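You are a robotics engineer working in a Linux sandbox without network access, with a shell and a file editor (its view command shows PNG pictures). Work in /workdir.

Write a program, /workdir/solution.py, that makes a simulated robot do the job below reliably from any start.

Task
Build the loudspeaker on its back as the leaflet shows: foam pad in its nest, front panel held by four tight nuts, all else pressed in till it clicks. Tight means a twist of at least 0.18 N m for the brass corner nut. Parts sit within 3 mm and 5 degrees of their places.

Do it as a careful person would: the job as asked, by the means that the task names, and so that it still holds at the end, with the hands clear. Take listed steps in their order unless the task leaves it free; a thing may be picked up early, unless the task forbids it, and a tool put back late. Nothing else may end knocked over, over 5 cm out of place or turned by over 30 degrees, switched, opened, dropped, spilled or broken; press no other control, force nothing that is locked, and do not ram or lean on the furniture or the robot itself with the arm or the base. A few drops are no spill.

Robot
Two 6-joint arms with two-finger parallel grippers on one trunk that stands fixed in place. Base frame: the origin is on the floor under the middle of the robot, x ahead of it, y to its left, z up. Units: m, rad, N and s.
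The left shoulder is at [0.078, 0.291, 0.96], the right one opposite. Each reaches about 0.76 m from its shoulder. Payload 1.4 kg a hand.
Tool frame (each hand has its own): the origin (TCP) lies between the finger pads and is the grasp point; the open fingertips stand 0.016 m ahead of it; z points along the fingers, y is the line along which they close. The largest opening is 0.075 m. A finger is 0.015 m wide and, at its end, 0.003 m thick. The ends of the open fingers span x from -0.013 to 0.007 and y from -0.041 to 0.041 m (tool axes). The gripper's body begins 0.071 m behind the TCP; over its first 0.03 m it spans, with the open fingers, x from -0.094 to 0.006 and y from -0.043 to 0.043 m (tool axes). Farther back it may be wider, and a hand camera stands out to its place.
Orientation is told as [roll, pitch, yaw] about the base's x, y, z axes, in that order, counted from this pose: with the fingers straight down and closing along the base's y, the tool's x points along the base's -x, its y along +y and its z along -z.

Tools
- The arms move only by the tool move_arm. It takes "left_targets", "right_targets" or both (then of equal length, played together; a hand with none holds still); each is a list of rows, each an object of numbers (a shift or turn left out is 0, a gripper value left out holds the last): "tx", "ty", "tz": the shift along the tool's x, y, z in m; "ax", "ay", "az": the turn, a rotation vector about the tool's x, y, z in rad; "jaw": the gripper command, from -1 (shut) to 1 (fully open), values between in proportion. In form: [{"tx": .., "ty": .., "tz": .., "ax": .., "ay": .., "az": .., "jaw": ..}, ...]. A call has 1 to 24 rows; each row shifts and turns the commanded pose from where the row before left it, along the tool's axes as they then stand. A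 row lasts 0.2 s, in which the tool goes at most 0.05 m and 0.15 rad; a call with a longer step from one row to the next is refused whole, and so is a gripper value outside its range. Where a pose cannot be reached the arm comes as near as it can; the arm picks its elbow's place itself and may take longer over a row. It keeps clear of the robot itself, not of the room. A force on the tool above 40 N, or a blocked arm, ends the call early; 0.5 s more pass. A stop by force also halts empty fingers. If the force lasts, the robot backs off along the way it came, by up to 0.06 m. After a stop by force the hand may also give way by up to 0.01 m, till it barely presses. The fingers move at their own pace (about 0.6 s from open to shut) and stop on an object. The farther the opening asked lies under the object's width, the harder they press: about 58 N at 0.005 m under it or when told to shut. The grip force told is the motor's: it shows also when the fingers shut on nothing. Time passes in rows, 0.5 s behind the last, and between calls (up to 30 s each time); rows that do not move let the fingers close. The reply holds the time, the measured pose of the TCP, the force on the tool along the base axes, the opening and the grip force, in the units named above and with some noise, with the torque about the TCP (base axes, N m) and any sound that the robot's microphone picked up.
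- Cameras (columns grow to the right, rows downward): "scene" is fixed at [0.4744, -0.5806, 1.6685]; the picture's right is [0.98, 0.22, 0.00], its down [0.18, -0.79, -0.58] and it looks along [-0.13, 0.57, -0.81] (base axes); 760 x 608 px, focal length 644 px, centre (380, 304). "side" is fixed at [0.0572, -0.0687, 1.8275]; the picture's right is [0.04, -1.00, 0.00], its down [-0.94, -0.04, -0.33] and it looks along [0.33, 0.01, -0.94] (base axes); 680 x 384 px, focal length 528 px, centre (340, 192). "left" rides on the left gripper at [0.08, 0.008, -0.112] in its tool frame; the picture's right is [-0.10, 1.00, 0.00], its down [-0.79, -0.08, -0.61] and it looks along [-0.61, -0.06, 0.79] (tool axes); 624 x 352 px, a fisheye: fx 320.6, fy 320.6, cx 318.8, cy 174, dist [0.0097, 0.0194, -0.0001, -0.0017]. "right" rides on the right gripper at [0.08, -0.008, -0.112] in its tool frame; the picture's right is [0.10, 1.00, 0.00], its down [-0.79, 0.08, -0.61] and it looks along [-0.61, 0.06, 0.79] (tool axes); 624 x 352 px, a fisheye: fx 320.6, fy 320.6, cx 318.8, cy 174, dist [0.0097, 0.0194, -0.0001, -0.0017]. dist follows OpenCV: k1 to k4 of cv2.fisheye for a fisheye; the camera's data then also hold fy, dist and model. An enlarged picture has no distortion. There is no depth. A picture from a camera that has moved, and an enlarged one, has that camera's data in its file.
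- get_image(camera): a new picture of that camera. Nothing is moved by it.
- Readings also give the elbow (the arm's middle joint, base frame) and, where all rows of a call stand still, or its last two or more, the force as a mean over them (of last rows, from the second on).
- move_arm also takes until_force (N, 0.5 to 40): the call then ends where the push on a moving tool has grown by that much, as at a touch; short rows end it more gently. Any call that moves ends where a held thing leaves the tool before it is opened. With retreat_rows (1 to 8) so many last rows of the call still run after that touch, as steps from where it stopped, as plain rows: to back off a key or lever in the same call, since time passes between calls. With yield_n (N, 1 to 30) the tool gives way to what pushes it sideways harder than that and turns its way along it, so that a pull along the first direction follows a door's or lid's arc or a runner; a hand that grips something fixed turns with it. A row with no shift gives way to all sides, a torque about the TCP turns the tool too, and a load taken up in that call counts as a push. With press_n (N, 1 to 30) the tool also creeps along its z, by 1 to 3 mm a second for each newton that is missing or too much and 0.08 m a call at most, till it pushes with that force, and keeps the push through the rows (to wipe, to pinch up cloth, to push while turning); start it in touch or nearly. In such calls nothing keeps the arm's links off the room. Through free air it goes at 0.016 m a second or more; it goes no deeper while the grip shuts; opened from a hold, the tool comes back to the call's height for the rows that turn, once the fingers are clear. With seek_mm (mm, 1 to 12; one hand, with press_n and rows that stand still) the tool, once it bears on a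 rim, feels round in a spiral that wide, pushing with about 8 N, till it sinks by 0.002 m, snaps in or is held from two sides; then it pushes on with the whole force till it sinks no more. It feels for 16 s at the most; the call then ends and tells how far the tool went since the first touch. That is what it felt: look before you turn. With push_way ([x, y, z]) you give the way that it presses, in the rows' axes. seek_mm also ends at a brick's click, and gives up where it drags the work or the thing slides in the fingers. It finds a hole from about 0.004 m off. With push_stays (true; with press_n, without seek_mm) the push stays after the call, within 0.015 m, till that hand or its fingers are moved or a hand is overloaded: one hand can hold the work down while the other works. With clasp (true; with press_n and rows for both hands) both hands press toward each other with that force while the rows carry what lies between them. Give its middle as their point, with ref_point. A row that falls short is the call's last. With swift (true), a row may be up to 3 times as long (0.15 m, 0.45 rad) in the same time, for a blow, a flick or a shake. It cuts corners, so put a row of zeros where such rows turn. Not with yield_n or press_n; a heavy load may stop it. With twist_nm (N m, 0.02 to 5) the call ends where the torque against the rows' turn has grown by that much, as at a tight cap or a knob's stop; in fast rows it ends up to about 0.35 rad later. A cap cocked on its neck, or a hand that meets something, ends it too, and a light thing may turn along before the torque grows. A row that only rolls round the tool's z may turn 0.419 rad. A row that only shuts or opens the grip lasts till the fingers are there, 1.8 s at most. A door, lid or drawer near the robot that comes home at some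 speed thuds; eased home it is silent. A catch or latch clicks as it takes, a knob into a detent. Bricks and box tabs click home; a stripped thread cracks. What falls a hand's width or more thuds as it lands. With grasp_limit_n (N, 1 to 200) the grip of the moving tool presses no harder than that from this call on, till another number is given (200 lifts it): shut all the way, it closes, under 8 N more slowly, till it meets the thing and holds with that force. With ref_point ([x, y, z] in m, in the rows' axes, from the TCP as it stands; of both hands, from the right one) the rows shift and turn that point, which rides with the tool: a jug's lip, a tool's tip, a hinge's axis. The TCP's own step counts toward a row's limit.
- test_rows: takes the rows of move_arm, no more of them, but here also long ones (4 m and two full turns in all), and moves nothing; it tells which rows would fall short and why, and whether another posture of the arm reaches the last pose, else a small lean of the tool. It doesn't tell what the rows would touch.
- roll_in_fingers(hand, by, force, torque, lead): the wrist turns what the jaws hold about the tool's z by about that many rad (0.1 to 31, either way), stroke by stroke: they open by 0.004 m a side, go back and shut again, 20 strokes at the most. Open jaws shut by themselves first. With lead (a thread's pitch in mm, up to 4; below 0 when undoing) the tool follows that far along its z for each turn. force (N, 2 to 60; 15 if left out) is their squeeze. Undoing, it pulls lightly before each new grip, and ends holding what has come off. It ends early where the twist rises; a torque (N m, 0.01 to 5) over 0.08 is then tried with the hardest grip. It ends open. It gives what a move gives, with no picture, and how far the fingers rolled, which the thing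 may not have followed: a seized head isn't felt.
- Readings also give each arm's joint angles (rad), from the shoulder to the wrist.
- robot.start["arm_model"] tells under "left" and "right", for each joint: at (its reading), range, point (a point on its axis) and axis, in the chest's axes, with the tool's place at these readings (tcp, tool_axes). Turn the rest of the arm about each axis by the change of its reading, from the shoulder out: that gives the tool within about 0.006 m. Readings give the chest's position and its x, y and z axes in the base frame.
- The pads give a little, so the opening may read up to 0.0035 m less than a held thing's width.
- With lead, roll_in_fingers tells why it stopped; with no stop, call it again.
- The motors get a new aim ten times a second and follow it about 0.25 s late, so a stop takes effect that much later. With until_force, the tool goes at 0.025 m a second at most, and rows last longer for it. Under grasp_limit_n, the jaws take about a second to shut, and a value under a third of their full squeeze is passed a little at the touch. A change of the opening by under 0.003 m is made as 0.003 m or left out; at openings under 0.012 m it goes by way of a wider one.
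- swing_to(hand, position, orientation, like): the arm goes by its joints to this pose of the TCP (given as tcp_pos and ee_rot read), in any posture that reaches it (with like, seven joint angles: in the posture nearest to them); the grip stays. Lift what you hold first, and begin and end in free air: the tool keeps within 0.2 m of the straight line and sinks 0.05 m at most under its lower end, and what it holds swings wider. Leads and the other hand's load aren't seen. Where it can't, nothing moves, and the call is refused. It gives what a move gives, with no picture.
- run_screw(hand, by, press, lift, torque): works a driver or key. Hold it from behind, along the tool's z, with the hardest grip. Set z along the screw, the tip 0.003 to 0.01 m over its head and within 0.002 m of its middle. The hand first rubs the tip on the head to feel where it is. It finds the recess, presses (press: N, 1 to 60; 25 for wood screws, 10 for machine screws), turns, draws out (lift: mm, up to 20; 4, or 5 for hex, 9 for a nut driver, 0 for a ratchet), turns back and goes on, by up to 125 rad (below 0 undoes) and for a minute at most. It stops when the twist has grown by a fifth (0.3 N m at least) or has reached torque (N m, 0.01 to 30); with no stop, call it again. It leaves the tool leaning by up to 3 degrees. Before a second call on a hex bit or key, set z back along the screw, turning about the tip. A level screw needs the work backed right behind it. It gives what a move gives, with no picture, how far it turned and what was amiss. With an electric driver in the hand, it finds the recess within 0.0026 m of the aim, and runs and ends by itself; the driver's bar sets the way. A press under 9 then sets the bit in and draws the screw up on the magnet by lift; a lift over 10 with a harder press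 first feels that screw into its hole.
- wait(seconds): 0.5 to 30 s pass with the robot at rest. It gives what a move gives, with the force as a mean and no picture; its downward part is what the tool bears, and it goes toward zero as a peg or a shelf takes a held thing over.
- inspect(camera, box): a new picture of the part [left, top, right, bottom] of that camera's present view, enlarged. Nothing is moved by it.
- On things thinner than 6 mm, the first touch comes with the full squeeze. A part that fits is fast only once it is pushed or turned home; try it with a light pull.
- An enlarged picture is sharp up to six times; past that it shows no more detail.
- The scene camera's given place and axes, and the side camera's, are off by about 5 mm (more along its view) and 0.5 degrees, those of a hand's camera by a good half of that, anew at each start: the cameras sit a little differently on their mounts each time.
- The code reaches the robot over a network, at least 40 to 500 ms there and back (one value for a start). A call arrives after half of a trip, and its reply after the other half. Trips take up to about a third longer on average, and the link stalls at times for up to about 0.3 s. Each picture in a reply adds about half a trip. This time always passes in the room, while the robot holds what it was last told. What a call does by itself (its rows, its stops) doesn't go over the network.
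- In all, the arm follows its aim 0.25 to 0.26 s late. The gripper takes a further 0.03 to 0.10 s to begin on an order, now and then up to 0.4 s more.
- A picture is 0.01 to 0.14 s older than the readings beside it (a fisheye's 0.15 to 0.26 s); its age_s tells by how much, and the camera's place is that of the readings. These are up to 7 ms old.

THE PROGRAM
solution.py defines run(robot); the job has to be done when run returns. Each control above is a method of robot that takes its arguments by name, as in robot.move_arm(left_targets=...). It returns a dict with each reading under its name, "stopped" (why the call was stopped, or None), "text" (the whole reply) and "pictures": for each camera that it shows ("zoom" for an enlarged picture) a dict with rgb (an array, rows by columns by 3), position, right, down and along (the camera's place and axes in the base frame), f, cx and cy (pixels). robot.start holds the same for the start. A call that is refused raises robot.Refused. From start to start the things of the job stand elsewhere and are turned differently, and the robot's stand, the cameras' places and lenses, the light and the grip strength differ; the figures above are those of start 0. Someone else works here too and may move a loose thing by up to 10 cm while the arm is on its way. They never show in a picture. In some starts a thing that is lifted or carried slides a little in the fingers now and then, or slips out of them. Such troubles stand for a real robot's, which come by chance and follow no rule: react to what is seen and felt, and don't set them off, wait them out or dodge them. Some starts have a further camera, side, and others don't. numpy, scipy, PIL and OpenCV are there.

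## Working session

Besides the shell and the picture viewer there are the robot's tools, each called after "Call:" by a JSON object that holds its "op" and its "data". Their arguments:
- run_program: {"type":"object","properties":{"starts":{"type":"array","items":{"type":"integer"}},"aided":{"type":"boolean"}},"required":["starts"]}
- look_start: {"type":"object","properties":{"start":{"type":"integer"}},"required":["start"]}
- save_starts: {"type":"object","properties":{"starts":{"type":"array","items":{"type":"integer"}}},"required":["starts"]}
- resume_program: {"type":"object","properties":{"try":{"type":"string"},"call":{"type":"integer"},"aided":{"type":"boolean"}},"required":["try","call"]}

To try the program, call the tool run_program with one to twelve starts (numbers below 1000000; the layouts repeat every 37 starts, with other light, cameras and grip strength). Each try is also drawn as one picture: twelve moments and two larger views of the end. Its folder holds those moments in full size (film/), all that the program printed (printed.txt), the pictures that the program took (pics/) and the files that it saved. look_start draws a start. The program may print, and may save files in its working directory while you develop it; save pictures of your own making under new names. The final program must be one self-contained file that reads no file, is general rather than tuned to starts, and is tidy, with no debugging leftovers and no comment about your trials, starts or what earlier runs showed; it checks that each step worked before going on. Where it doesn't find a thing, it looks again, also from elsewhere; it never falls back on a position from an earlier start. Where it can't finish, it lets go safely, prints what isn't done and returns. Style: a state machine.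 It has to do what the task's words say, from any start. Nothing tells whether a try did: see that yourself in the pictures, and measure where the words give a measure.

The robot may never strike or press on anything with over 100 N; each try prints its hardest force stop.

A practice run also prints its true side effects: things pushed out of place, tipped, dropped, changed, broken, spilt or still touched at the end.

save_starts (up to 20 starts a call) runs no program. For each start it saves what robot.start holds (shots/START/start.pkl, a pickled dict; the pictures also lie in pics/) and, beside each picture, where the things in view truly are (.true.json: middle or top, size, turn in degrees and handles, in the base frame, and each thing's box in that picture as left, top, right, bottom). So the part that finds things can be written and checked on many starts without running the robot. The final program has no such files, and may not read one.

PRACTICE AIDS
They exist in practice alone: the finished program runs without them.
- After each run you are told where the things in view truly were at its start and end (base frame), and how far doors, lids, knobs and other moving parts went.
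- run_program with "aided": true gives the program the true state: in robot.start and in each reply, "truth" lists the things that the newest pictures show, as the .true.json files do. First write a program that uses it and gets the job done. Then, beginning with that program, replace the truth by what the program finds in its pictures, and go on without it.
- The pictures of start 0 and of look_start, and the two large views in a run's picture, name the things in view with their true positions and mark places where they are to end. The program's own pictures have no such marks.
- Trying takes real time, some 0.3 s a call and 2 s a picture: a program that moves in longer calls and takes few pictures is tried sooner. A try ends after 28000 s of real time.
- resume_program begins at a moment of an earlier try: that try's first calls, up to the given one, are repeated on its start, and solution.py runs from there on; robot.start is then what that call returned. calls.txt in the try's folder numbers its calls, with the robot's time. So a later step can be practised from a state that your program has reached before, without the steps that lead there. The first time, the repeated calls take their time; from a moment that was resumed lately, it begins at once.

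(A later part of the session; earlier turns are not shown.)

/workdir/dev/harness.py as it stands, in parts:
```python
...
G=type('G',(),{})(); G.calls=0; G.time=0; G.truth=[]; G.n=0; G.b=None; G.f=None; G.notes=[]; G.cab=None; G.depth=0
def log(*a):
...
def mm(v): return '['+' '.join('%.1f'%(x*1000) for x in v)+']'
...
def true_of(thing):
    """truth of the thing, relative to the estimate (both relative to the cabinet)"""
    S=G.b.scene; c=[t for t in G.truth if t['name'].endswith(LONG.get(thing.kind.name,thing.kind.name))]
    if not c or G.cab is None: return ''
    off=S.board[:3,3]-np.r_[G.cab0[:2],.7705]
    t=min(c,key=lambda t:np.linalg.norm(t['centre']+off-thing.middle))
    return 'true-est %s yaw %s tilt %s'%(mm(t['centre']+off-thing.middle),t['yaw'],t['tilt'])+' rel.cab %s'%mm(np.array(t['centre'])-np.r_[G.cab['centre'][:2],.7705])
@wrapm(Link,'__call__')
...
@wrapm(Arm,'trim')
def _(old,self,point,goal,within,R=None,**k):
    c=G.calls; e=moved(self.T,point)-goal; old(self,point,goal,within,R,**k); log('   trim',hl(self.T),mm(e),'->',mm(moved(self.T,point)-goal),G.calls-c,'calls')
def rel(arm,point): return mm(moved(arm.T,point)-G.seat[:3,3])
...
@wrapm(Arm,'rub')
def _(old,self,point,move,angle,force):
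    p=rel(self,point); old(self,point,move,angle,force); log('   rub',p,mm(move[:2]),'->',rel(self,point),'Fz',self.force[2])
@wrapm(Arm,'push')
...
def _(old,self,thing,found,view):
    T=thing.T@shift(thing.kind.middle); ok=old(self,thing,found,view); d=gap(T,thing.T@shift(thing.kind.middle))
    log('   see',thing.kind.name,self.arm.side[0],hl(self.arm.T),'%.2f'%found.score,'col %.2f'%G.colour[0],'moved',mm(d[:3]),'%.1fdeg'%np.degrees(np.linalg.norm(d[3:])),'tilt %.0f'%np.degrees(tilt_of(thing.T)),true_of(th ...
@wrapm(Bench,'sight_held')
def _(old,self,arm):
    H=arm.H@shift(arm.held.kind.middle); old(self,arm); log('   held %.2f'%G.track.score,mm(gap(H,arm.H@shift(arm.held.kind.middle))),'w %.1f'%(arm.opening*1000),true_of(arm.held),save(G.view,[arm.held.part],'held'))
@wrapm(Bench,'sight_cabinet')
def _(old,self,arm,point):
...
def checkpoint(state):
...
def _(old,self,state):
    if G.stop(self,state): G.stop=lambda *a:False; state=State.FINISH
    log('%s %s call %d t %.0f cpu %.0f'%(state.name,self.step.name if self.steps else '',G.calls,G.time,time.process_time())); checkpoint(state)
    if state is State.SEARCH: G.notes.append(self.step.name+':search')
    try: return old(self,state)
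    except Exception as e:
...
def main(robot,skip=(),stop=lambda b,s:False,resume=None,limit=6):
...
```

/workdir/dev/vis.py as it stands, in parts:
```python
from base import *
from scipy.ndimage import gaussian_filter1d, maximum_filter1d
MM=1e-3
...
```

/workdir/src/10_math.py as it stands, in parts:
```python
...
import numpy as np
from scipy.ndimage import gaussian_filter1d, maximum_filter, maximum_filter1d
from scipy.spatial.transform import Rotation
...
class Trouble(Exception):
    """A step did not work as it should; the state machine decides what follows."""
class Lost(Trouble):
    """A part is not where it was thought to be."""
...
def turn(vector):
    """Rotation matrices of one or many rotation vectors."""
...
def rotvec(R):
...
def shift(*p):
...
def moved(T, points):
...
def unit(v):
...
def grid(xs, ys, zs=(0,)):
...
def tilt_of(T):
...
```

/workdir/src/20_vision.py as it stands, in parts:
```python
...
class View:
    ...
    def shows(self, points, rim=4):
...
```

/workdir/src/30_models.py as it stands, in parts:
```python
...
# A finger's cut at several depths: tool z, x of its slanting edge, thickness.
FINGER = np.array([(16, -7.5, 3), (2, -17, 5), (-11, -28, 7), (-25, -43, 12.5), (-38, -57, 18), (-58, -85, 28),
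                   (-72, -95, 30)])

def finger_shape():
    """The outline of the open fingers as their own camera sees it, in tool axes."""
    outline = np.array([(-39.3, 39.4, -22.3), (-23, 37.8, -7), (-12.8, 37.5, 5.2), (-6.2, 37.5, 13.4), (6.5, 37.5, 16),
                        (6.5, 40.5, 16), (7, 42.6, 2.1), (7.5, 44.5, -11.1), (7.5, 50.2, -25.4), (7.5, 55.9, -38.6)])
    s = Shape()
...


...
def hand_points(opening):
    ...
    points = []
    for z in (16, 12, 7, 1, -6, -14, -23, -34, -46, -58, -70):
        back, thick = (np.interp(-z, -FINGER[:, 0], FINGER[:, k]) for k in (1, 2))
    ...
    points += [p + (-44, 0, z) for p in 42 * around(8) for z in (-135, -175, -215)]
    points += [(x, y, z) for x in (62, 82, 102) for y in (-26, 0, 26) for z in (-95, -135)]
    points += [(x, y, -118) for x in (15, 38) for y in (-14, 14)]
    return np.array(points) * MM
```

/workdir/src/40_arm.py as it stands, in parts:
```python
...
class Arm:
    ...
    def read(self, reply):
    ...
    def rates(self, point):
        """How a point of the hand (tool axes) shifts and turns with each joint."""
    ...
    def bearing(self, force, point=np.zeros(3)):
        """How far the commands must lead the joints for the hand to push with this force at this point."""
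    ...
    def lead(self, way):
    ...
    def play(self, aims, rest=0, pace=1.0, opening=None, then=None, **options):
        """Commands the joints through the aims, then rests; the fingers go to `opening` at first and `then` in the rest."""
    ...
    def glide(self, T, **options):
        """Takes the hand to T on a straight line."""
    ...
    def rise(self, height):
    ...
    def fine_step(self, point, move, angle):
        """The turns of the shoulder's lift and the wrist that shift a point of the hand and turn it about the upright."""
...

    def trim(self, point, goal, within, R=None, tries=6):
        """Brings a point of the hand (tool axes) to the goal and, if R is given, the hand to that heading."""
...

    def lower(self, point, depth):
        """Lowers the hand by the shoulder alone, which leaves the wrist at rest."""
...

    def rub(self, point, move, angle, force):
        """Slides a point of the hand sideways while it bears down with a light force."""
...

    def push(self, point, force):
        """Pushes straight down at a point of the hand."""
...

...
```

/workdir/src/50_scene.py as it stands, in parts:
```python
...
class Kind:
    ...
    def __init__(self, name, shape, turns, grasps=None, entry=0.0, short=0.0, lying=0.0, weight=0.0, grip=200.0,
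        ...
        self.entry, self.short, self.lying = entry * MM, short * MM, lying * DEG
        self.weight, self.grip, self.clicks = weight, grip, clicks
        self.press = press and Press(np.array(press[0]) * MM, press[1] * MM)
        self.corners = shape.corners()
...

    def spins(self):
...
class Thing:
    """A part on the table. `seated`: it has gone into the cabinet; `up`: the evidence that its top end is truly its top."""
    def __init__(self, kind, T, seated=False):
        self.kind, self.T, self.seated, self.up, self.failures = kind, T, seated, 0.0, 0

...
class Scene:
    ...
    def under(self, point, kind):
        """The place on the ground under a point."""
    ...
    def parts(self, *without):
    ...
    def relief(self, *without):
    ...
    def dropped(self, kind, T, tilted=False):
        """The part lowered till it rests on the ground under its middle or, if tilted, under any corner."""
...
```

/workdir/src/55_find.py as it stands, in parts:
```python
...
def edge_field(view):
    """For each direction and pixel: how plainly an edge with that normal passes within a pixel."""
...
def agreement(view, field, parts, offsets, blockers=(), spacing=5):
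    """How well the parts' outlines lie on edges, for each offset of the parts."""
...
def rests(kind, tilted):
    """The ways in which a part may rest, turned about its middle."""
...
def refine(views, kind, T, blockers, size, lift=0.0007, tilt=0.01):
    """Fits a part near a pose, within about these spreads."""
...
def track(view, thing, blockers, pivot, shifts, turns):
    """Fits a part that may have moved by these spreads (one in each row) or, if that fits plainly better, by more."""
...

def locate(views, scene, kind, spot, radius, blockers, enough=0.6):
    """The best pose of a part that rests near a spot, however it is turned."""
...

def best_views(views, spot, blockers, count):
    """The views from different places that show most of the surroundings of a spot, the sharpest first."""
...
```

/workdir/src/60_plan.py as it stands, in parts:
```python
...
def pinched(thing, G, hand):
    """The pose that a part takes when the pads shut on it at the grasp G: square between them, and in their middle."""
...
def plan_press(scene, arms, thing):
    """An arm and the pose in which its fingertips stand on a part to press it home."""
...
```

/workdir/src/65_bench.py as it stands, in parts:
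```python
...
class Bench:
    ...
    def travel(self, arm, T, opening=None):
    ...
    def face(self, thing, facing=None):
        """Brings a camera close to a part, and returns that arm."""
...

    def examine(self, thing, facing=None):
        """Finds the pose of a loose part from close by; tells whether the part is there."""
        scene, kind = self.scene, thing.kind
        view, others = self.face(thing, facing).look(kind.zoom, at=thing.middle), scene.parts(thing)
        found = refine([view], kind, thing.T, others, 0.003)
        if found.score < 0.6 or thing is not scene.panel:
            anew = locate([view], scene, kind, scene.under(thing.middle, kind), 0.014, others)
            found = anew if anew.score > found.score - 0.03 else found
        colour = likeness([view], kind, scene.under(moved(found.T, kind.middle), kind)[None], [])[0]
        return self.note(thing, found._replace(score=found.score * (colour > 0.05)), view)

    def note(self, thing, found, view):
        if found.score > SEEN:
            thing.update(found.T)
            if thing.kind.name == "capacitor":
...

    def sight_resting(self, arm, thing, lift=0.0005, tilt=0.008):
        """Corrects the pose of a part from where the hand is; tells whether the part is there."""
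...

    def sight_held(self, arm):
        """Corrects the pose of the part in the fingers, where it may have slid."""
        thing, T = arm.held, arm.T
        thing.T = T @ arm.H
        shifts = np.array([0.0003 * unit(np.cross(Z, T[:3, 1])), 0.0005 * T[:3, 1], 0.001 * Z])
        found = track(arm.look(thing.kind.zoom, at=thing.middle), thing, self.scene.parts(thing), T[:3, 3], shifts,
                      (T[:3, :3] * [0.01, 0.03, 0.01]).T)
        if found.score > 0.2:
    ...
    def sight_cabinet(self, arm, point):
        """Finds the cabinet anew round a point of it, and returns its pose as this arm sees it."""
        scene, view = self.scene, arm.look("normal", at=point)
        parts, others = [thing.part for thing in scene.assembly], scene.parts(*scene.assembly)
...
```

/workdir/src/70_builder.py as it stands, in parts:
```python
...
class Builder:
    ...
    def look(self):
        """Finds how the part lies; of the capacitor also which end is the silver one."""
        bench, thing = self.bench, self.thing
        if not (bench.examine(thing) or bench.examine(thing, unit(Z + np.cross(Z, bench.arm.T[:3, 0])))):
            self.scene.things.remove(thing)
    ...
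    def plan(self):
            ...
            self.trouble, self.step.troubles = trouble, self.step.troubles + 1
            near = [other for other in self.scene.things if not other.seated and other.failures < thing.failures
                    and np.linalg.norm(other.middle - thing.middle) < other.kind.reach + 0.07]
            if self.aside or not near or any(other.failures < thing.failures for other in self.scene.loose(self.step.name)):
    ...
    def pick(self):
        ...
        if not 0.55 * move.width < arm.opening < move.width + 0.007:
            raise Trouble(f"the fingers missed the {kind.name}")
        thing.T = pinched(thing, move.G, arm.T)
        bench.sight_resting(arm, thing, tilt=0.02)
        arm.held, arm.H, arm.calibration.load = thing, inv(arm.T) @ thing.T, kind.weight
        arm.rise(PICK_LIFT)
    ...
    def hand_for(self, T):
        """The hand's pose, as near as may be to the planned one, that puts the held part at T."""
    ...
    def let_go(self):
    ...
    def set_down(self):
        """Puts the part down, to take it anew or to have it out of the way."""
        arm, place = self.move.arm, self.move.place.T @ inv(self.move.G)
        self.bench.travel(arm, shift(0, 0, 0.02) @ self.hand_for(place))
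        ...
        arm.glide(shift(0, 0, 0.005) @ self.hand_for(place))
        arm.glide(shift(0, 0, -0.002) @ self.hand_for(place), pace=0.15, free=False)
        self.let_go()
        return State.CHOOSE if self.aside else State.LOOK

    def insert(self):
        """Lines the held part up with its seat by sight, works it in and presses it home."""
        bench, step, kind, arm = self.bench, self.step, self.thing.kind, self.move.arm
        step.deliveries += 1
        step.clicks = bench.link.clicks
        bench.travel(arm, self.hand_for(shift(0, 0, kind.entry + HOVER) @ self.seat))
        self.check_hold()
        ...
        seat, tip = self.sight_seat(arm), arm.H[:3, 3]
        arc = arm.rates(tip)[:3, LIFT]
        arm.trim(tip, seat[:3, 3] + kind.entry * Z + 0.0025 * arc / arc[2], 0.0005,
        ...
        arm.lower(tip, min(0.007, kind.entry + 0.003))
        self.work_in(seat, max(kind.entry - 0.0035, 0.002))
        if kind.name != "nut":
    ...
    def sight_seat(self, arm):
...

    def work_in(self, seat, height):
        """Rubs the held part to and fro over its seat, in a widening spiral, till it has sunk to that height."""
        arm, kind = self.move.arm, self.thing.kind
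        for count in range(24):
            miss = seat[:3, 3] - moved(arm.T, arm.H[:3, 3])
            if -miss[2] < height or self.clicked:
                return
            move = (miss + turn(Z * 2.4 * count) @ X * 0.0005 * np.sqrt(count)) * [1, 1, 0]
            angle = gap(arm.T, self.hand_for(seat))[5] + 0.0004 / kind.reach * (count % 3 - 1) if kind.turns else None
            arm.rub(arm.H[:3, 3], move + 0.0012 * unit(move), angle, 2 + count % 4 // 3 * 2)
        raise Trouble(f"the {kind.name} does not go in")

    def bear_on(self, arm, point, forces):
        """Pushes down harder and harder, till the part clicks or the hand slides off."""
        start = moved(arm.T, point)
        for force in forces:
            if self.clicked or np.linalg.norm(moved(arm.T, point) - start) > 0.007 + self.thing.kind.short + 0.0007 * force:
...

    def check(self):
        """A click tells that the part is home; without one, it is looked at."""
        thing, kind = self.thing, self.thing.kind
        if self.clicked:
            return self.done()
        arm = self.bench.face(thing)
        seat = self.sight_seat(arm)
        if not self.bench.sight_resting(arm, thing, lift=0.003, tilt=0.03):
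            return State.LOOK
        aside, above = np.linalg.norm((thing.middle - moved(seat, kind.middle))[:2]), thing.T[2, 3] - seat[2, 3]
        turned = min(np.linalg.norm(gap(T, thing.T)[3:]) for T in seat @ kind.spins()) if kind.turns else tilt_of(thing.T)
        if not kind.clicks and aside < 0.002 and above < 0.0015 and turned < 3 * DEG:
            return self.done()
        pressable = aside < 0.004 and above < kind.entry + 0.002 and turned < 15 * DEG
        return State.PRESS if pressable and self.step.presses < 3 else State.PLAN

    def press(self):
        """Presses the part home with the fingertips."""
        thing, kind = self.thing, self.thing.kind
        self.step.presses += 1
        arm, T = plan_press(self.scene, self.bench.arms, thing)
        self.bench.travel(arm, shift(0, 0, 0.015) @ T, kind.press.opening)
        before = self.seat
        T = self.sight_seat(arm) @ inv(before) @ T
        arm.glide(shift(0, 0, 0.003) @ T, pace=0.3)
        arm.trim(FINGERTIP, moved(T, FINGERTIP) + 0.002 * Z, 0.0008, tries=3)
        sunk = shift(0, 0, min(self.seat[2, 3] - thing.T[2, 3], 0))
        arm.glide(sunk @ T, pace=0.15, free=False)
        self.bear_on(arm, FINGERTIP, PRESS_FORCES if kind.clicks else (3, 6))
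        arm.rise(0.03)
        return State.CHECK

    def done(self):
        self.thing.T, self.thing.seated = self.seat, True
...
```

View /workdir/view/m.png

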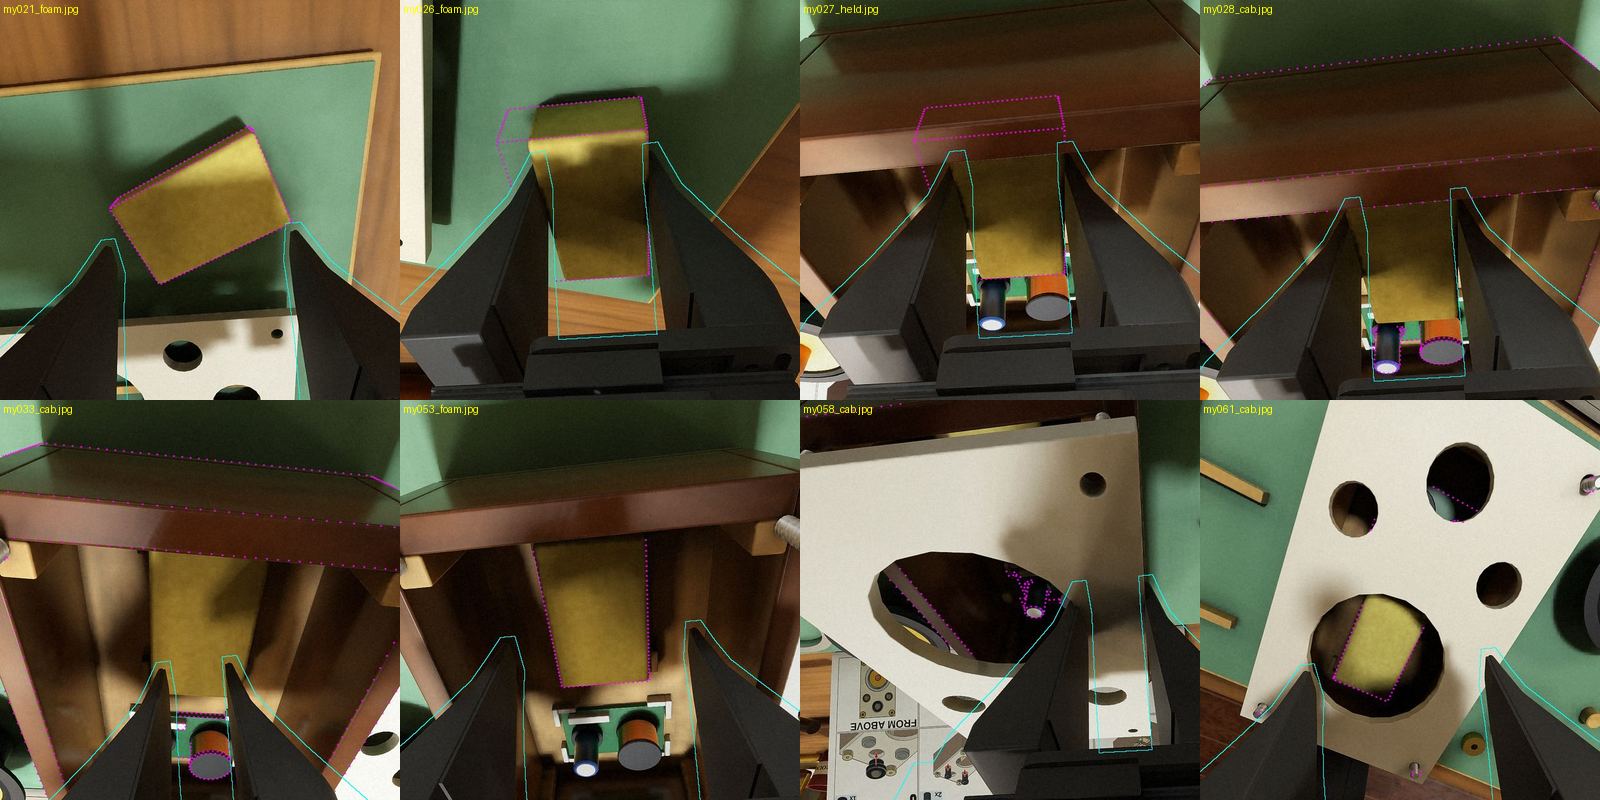

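```bash
cd /workdir
cat > dev/ed.py <<'E'
import glob
def sub(prefix,old,new):
    f=glob.glob('/workdir/src/%s*.py'%prefix)[0] if prefix[0].isdigit() else prefix; s=open(f).read()
    assert s.count(old)==1,(f,s.count(old),old[:60]); open(f,'w').write(s.replace(old,new))
def between(prefix,a,b,new):
    f=glob.glob('/workdir/src/%s*.py'%prefix)[0] if prefix[0].isdigit() else prefix; s=open(f).read()
    assert s.count(a)==1,(f,s.count(a),a); i=s.index(a); j=s.index(b,i+1) if b else len(s); open(f,'w').write(s[:i]+new+s[j:])
E
cd dev && python3 - <<'E'
from ed import *
sub('10',"gaussian_filter1d, maximum_filter, maximum_filter1d","gaussian_filter1d, maximum_filter1d")
between('30',"FINGER = np","\n\n\ndef finger_shape",'''FINGER = np.array([(16, -7.5, 3), (2, -17, 5), (-11, -28, 7), (-25, -43, 12.5), (-38, -57, 18), (-48, -76, 24),
                   (-55, -97, 28), (-72, -97, 30)])''')
sub('30',"-23, -34, -46, -58, -70):","-23, -34, -46, -55, -70):")
sub('30',"    points += [(x, y, z) for x in (62, 82, 102) for y in (-26, 0, 26) for z in (-95, -135)]\n",
 "    points += [(x, y, z) for x, z in ((66, -117), (78, -108), (91, -100), (110, -126), (86, -145)) for y in (-24, 0, 24)]\n")
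between('40',"    def trim(","    def lower(",'''    def trim(self, point, goal, within, R=None, above=(0, 0), tries=6):
        """Brings a point of the hand (tool axes) to the goal and, if R is given, the hand to that heading.

        The point may stay within the heights `above` the goal, on the arc along which the shoulder will lower it.
        """
        extra, last = STILL, STILL
        for _ in range(tries):
            step, effect = self.fine_step(point, goal - moved(self.T, point), None if R is None else rotvec(R @ self.T[:3, :3].T)[2])
            rate = self.rates(point)[2, LIFT]
            height = -step[LIFT] * rate
            level = above[0] - 2 * within < height < above[1] + 2 * within
            step[LIFT], effect[LIFT] = 0 if level else (np.mean(above) - height) / rate, 0 if level else np.inf
            if np.linalg.norm(effect) < within:
                return
            step *= effect > 0.5 * within
            extra = np.where(step * last > 0, extra + 0.7 * step, 0)
            aim = self.q + step + extra + self.lead(np.sign(step))
            self.play([(aim + self.q + self.lead(np.sign(step) * 0.5)) / 2, aim], rest=2)
            last = step

''')
between('40',"    def rub(","    def push(",'''    def rub(self, point, move, angle, force, drag):
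        """Slides a point of the hand sideways against a drag (N), while it bears down with a light force."""
        step = self.fine_step(point, move, angle)[0]
        step[LIFT] = 0
        way = np.sign(step)
        way[LIFT] = -np.sign(self.rates(point)[2, LIFT])
        base, pull = self.q + self.lead(way) + self.bearing(-Z * force, point), self.bearing(drag * unit(move), point)
        self.play([base + pull / 2 - 0.3 * np.sign(step) * self.play_width, base + pull + step / 2, base + pull + step], rest=1)

''')
sub('50',"        self.weight, self.grip, self.clicks = weight, grip, clicks\n","        self.weight, self.grip, self.clicks, self.soft = weight, grip, clicks, grip < 10\n")
sub('50',"self.kind, self.T, self.seated, self.up, self.failures = kind, T, seated, 0.0, 0","self.kind, self.T, self.seated, self.up = kind, T, seated, 0.0\n        self.failures = self.misses = 0")
between('55',"def locate(","def best_views",'''def locate(views, scene, kind, spot, radius, blockers, enough=0.6, tilts=(False, True)):
    """The best pose of a part that rests near a spot, however it is turned."""
    small = [view.cut(spot + 0.015 * Z, kind.size + radius + 0.006, 0.0008) for view in views]
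    fields = [edge_field(view) for view in small]
    steps = np.arange(-radius, radius + 1e-4, 0.002)
    offsets, best = grid(steps, steps), Sighting(None, 0.0)
    for tilted in tilts:
        poses = [scene.dropped(kind, shift(spot) @ T, tilted) for T in rests(kind, tilted)]
        worth = np.array([sum(agreement(view, field, [(kind.shape, T)], offsets, blockers)
                              for view, field in zip(small, fields)) for T in poses])
        for i in np.argsort(-worth.max(1))[:3]:
            T = scene.dropped(kind, shift(offsets[worth[i].argmax()]) @ poses[i], tilted)
            found = [refine(views, kind, T, blockers, 0.002, 0.0007 if True in tilts else 0.0015)]
            if True in tilts:
                loose = refine(views, kind, found[0].T, blockers, 0.002, 0.004, 0.15)
                found.append(loose._replace(score=loose.score - 0.04))
            best = max(best, *found, key=lambda sighting: sighting.score)
        if best.score > enough:
            break
    return best


''')
between('65',"    def examine(","    def note(",'''    def examine(self, thing, facing=None):
        """Finds the pose of a loose part from close by; tells whether the part is there."""
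        scene, kind = self.scene, thing.kind
        view, others = self.face(thing, facing).look(kind.zoom, at=thing.middle), scene.parts(thing)
        found = refine([view], kind, thing.T, others, 0.003)
        if found.score < 0.6 or thing is not scene.panel:
            spot = scene.under(thing.middle, kind)
            heights = scene.relief(thing).height(spot + grid(*[np.linspace(-1, 1, 9) * (kind.size + 0.004)] * 2))
            tilts = (False,) if np.abs(heights - spot[2]).max() < 0.002 else (False, True)
            anew = locate([view], scene, kind, spot, 0.014, others, tilts=tilts)
            found = anew if anew.score > found.score - 0.03 else found
        return self.note(thing, found, view)

''')
sub('65','''        thing.T = T @ arm.H
        shifts''','''        thing.T = T @ arm.H
        if thing.kind.soft:
            return
        shifts''')
sub('65','''arm.look("normal", at=point)''','''arm.look("wide" if arm.held is self.scene.panel else "normal", at=point)''')
sub('70','''        if not (bench.examine(thing) or bench.examine(thing, unit(Z + np.cross(Z, bench.arm.T[:3, 0])))):''',
 '''        if thing.misses > 2 or not (bench.examine(thing) or bench.examine(thing, unit(Z + np.cross(Z, bench.arm.T[:3, 0])))):''')
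sub('70','''if not other.seated and other.failures < thing.failures
                    and np''','''if not other.seated and other.failures < thing.failures
                    and other is not self.scene.panel and np''')
sub('70','''            raise Trouble(f"the fingers missed the {kind.name}")
        thing.T = pinched(thing, move.G, arm.T)
        bench.sight_resting(arm, thing, tilt=0.02)
''','''            thing.misses += 1
            raise Lost(f"the fingers missed the {kind.name}")
        thing.T = pinched(thing, move.G, arm.T)
        if not kind.soft:
            bench.sight_resting(arm, thing, tilt=0.02)
''')
sub('70','''        arm.glide(shift(0, 0, -0.002) @ self.hand_for(place), pace=0.15, free=False)
        self.let_go()
''','''        arm.glide(shift(0, 0, -0.002) @ self.hand_for(place), pace=0.15, free=False)
        for _ in range(2):
            height = (moved(arm.T @ arm.H, kind.middle) - moved(place, kind.middle))[2]
            if height > 0.0015:
                arm.lower(arm.H[:3, 3], height + 0.001)
        if height > 0.004:
            arm.barred.append(self.bench.goal)
        self.let_go()
        self.thing.T = shift(0, 0, (moved(place, kind.middle) - self.thing.middle)[2]) @ self.thing.T
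''')
sub('70','''        arm, place = self.move.arm, self.move.place.T @ inv(self.move.G)''','''        arm, kind, place = self.move.arm, self.thing.kind, self.move.place.T @ inv(self.move.G)''')
between('70',"        arc = arm.rates","        self.work_in(seat, max",'''        arm.trim(tip, seat[:3, 3] + kind.entry * Z, 0.0005, self.hand_for(seat)[:3, :3] if kind.turns else None, (0.002, 0.006))
        arm.lower(tip, moved(arm.T, tip)[2] - seat[2, 3] - max(kind.entry - 0.0045, -0.0005))
''')
between('70',"    def work_in(","    def bear_on(",'''    def work_in(self, seat, height):
        """Rubs the held part to and fro over its seat, in a widening spiral, till it has sunk to that height."""
        arm, kind, tip, drag = self.move.arm, self.thing.kind, self.move.arm.H[:3, 3], 0.2
        for count in range(24):
            here = moved(arm.T, tip)
            if here[2] - seat[2, 3] < height or self.clicked:
                return
            move = (seat[:3, 3] - here + turn(Z * 2.4 * count) @ X * 0.0005 * np.sqrt(count)) * [1, 1, 0]
            move += 0.001 * unit(move)
            angle = gap(arm.T, self.hand_for(seat))[5] + 0.0004 / kind.reach * (count % 3 - 1) if kind.turns else None
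            force = 2 + count % 4 // 3 * 2
            arm.rub(tip, move, angle, force, drag * force)
            drag = np.clip(drag + 50 * (here + move - moved(arm.T, tip)) @ unit(move), 0, 0.8)
        raise Trouble(f"the {kind.name} does not go in")

''')
between('70',"    def check(","    def done(",'''    def check(self):
        """A click tells that the part is home; without one, it is looked at."""
        bench, thing, kind = self.bench, self.thing, self.thing.kind
        if self.clicked:
            return self.done()
        arm, on_studs = bench.face(thing), thing is self.scene.panel
        seat = self.seat if on_studs else self.sight_seat(arm)
        if not bench.sight_resting(arm, thing, lift=0.003, tilt=0.03, perhaps=seat):
            return State.LOOK
        aside, above = np.linalg.norm((thing.middle - moved(seat, kind.middle))[:2]), thing.T[2, 3] - seat[2, 3]
        turned = min(np.linalg.norm(gap(T, thing.T)[3:]) for T in seat @ kind.spins()) if kind.turns else tilt_of(thing.T)
        aside -= 0.003 * on_studs
        if not kind.clicks and aside < 0.0025 and above < 0.0025 and turned < 3.5 * DEG and tilt_of(thing.T) < 0.003 / kind.reach:
            return self.done()
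        pressable = aside < 0.004 and above < kind.entry + 0.002 and turned < 15 * DEG
        return State.PRESS if pressable and self.step.presses < 3 else State.PLAN

    def press(self):
        """Presses the part home with the fingertips."""
        thing, kind, before = self.thing, self.thing.kind, self.thing.T
        self.step.presses += 1
        arm, T = plan_press(self.scene, self.bench.arms, thing)
        self.bench.travel(arm, shift(0, 0, 0.015) @ T, kind.press.opening)
        self.bench.sight_resting(arm, thing)
        T = shift((thing.T - before)[:3, 3]) @ T
        arm.glide(shift(0, 0, 0.004) @ T, pace=0.3)
        arm.trim(FINGERTIP, moved(T, FINGERTIP), 0.0008, above=(0.002, 0.004), tries=3)
        arm.glide(shift(0, 0, min(self.seat[2, 3] - thing.T[2, 3], 0)) @ T, pace=0.15, free=False)
        self.bear_on(arm, FINGERTIP, PRESS_FORCES if kind.clicks else (3, 6))
        arm.rise(0.03)
        return State.CHECK

''')
between('65',"    def sight_resting(","    def sight_held(",'''    def sight_resting(self, arm, thing, lift=0.0005, tilt=0.008, perhaps=None):
        """Corrects the pose of a part from where the hand is, also trying another pose; tells whether the part is there."""
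        view, guesses = arm.look(thing.kind.zoom, at=thing.middle), [thing] + [Thing(thing.kind, perhaps)] * (perhaps is not None)
        found = [track(view, guess, self.scene.parts(thing), guess.middle, np.diag([0.001, 0.001, lift]),
                       np.diag([tilt, tilt, min(0.0012 / thing.kind.reach, 0.05)])) for guess in guesses]
        return self.note(thing, max(found, key=lambda sighting: sighting.score), view)

''')
sub('harness.py',"def _(old,self,point,goal,within,R=None,**k):\n    c=G.calls; e=moved(self.T,point)-goal; old(self,point,goal,within,R,**k)","def _(old,self,point,goal,*a,**k):\n    c=G.calls; e=moved(self.T,point)-goal; old(self,point,goal,*a,**k)")
sub('harness.py',"def _(old,self,point,move,angle,force):\n    p=rel(self,point); old(self,point,move,angle,force); log('   rub',p,mm(move[:2]),'->',rel(self,point),'Fz',self.force[2])","def _(old,self,point,move,angle,force,drag):\n    p=moved(self.T,point); old(self,point,move,angle,force,drag); log('   rub',mm(p+move-G.seat[:3,3]),'d%.1f'%drag,'->',rel(self,point),'Fz',self.force[2])")
sub('harness.py',"'col %.2f'%G.colour[0],","")
sub('harness.py',"    H=arm.H@shift(arm.held.kind.middle); old(self,arm); log","    H=arm.H@shift(arm.held.kind.middle); old(self,arm)\n    if not arm.held.kind.soft: log")
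sub('harness.py',"'true-est %s yaw %s tilt %s'%(mm(t['centre']+off-thing.middle),t['yaw'],t['tilt'])+' rel.cab %s'%mm(np.array(t['centre'])-np.r_[G.cab['centre'][:2],.7705])","'err %s y%.0f t%s'%(mm(t['centre']+off-thing.middle),t['yaw'],t['tilt'])+(' at %s'%mm(np.array(t['centre'])-np.r_[G.cab['centre'][:2],.7705]) if G.state in('CHECK','SCREW','TIGHTEN','PRESS') else '')")
sub('harness.py',"    log('%s %s call %d t %.0f cpu %.0f'%(state.name,self.step.name if self.steps else '',G.calls,G.time,time.process_time())); checkpoint(state)","    G.state=state.name\n    if state not in(State.CHOOSE,): log('%s %s c%d t%.0f'%(state.name,self.step.name if self.steps else '',G.calls,G.time))\n    checkpoint(state)")
E
grep -n "\.ray(" ../src/*.py; cat t4.py; export OMP_NUM_THREADS=1 OPENBLAS_NUM_THREADS=1; time python3 t4.py 2>&1 | cut -c1-230 | tail -22
```

```text
from lib import *
NAMES={'pad':'foam','board':'crossover'}
def hl(T):
    h=np.degrees(np.arctan2(-T[0,1],T[1,1])); f=spin(-h*DEG)[:3,:3]@T[:3,2]; return '%.0f/%.0f/%.0f'%(h,np.degrees(np.arctan2(f[0],-f[2])),np.degrees(np.arcsin(T[2,1])))
K=make_kinds()
class Fake:
    def __init__(s,st): s.start=st
def setup(s):
    st=pickle.load(open(f'/workdir/shots/{s}/start.pkl','rb')); arms=[Arm(Fake(st),x) for x in('left','right')]; tr=list(truth(s))
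    c=[t for t in tr if 'cabinet' in t['name']][0]['centre']; W=shift(c[0],c[1],.7705); S=Scene(K,W)
    for t in tr:
        n=t['name'].split()[-1]; n=NAMES.get(n,n)
        if n in K and n not in('cabinet','panel') and 'work' not in t['name']:
            k=K[n]; T=shift(t['centre'])@spin((t['yaw']+90)*DEG)@pose(turn(Y*t['tilt']*DEG))@shift(-k.middle)
            if t['tilt']>45: T=shift(t['centre'])@spin((t['yaw'])*DEG)@pose(turn(Y*t['tilt']*DEG))@shift(-k.middle)
            S.things.append(Thing(k,T))
    return arms,S,W
if __name__=='__main__':
  for s in map(int,sys.argv[1:]):
    arms,S,W=setup(s)
    out=[]; t0=time.time()
    for n,seat in LEAFLET:
        seat=W@shift(np.array(seat)*MM); L=S.loose(n)
        if not L: out.append(n[:3]+' none'); continue
        t=L[0]; txt=''
        try:
            viewpoint(S,arms,t.middle)
            for i in range(5):
                m,fin=plan_move(S,arms,t,seat); txt+=m.arm.side[0]+'%.0f'%m.cost; t.T=m.place.T@inv(m.G)
                if fin: break
        except Trouble as e: txt+='!!'+str(e)[:8]
        t.T=seat; t.seated=True
        try:
            if n=='nut': k=plan_stroke(S,arms,t,seat); txt+='[%s %.0f/%.0f %.0f]'%(k.arm.side[0],k.lean/DEG,k.bank/DEG,(k.first-k.last)/DEG)
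            else: plan_press(S,arms,t)
        except Trouble as e: txt+='!P'
        out.append(n[:2]+' '+txt)
    print(s,np.round(W[:2,3],2),*out,'%.0fs'%(time.time()-t0),flush=True)
real	0m0.413s
user	0m0.297s
sys	0m0.062s
```

```bash
cd /workdir/dev && python3 - <<'E'
from ed import *
between('20',"    def ray(","    def shows(","")
E
export OMP_NUM_THREADS=1 OPENBLAS_NUM_THREADS=1; (python3 t4.py 0 1 2 3 4 5 6 7 8 9 > /tmp/a.txt 2>&1 & python3 t4.py 10 11 12 13 14 15 16 17 18 19 > /tmp/b.txt 2>&1; wait); cat /tmp/a.txt /tmp/b.txt | sed -e 's/\[[lr] [^]]*\]//g' | cut -c1-200
```

```text
0 [0.48 0.04] cr l4 ca l10l2 fo l3 pa l2 nu r1 nu l3 nu r2 nu r4 tu r5 tu l3l4 tw r10 wo r2 ri r2 7s
1 [ 0.48 -0.01] cr l1l5 ca r1r5l3 fo l3 pa l2 nu r2 nu l3 nu r2 nu r3 tu r5 tu l5 tw r6 wo r2 ri r2 11s
2 [0.48 0.04] cr l3 ca l1l5l2 fo l3 pa l2 nu r1 nu l4 nu r2 nu r4 tu r1r5 tu r4 tw l6 wo r2 ri r2 12s
3 [ 0.38 -0.01] cr l3 ca r5r1 fo l3 pa l2 nu l2 nu l2 nu r2 nu r2 tu r5 tu r1r4 tw r3 wo r2 ri r2 8s
4 [0.33 0.04] cr l2 ca l6l5l2 fo l3 pa l2 nu l1 nu l2 nu r2 nu r2 tu r5 tu r6r5 tw r3 wo r2 ri r2 14s
5 [0.43 0.04] cr l3 ca l1l5l2 fo l3 pa l2 nu r1 nu l2 nu r2 nu r3 tu r1r4 tu r4 tw r8 wo r2 ri r2 12s
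6 [ 0.48 -0.01] cr l5 ca l4l5l3 fo l3 pa l2 nu r1 nu l3 nu r2 nu r3 tu l5 tu r6 tw r6 wo r2 ri r2 9s
7 [ 0.43 -0.11] cr l1r3 ca l5r3 fo l3 pa l2 nu r1 nu r2 nu r1 nu r2 tu r3r5 tu r8 tw r3 wo r1 ri r2 10s
8 [0.43 0.09] cr l2 ca l5l2 fo l3 pa l2 nu l1 nu l2 nu l2 nu l3 tu r4 tu l1l4 tw r9 wo r2 ri r2 10s
9 [0.48 0.04] cr l4 ca l1l5l2 fo l3 pa l2 nu r1 nu l3 nu r2 nu r4 tu r5 tu r4r5 tw r10 wo r2 ri r2 11s
10 [ 0.48 -0.06] cr l1r8 ca r7r2 fo l3 pa l2 nu r1 nu r4 nu r1 nu r3 tu r2 tu r1r5 tw r5 wo r2 ri r2 9s
11 [0.53 0.04] cr l1l7 ca l2l5l4 fo l4 pa l2 nu r2 nu l4 nu r3 nu r5 tu r5 tu l12 tw r2l10 wo r3 ri r2 10s
12 [0.53 0.04] cr l1l7 ca l1l5l4 fo l4 pa l2 nu r2 nu l4 nu r3 nu r5 tu r1r5 tu r4l5 tw r2l10 wo r3 ri r2 13s
13 [ 0.43 -0.01] cr l2 ca l6l2 fo l3 pa l2 nu l2 nu l3 nu r1 nu r2 tu r1r5 tu r5 tw r5 wo r2 ri r2 8s
14 [0.38 0.04] cr l7 ca l2l5l2 fo l3 pa l2 nu r1 nu l2 nu r2 nu r2 tu r5 tu r5 tw r4 wo r2 ri r2 11s
15 [ 0.38 -0.01] cr l4l2 ca r6r1 fo l3 pa l2 nu r1 nu l2 nu r1 nu r2 tu r5 tu r1r4 tw r3 wo r2 ri r2 10s
16 [0.43 0.04] cr l2 ca l2l5l2 fo l3 pa l2 nu r1 nu l2 nu r2 nu r3 tu r5 tu r5 tw r8 wo r2 ri r2 10s
17 [ 0.48 -0.01] cr l8 ca l1l5l3 fo l3 pa l2 nu r2 nu l3 nu r2 nu r3 tu r4 tu r8 tw r6 wo r2 ri r2 9s
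18 [ 0.43 -0.01] cr l2 ca l1l5l2 fo l3 pa l2 nu r1 nu l3 nu r1 nu r2 tu r5 tu r5 tw r5 wo r2 ri r2 10s
19 [ 0.38 -0.11] cr l5 ca l1l5l2 fo l3 pa l2 nu r1 nu r2 nu r1 nu r1 tu r1r4 tu r12 tw r3 wo r1 ri r2 15s
```

```bash
cd /workdir && cat > solution.py <<'E'
import sys,os; sys.path.insert(0,'/workdir/dev')
import harness
def run(robot):
    s=int(os.getcwd().split('start')[-1].split('_')[0])
    inner=('crossover','capacitor','foam'); top=('tube','tweeter','woofer','ring')
    harness.main(robot,skip=('panel','nut')+top if s<3 else inner+top if s<6 else inner+('nut',),limit=5)
E
```

```text
(no output)
```

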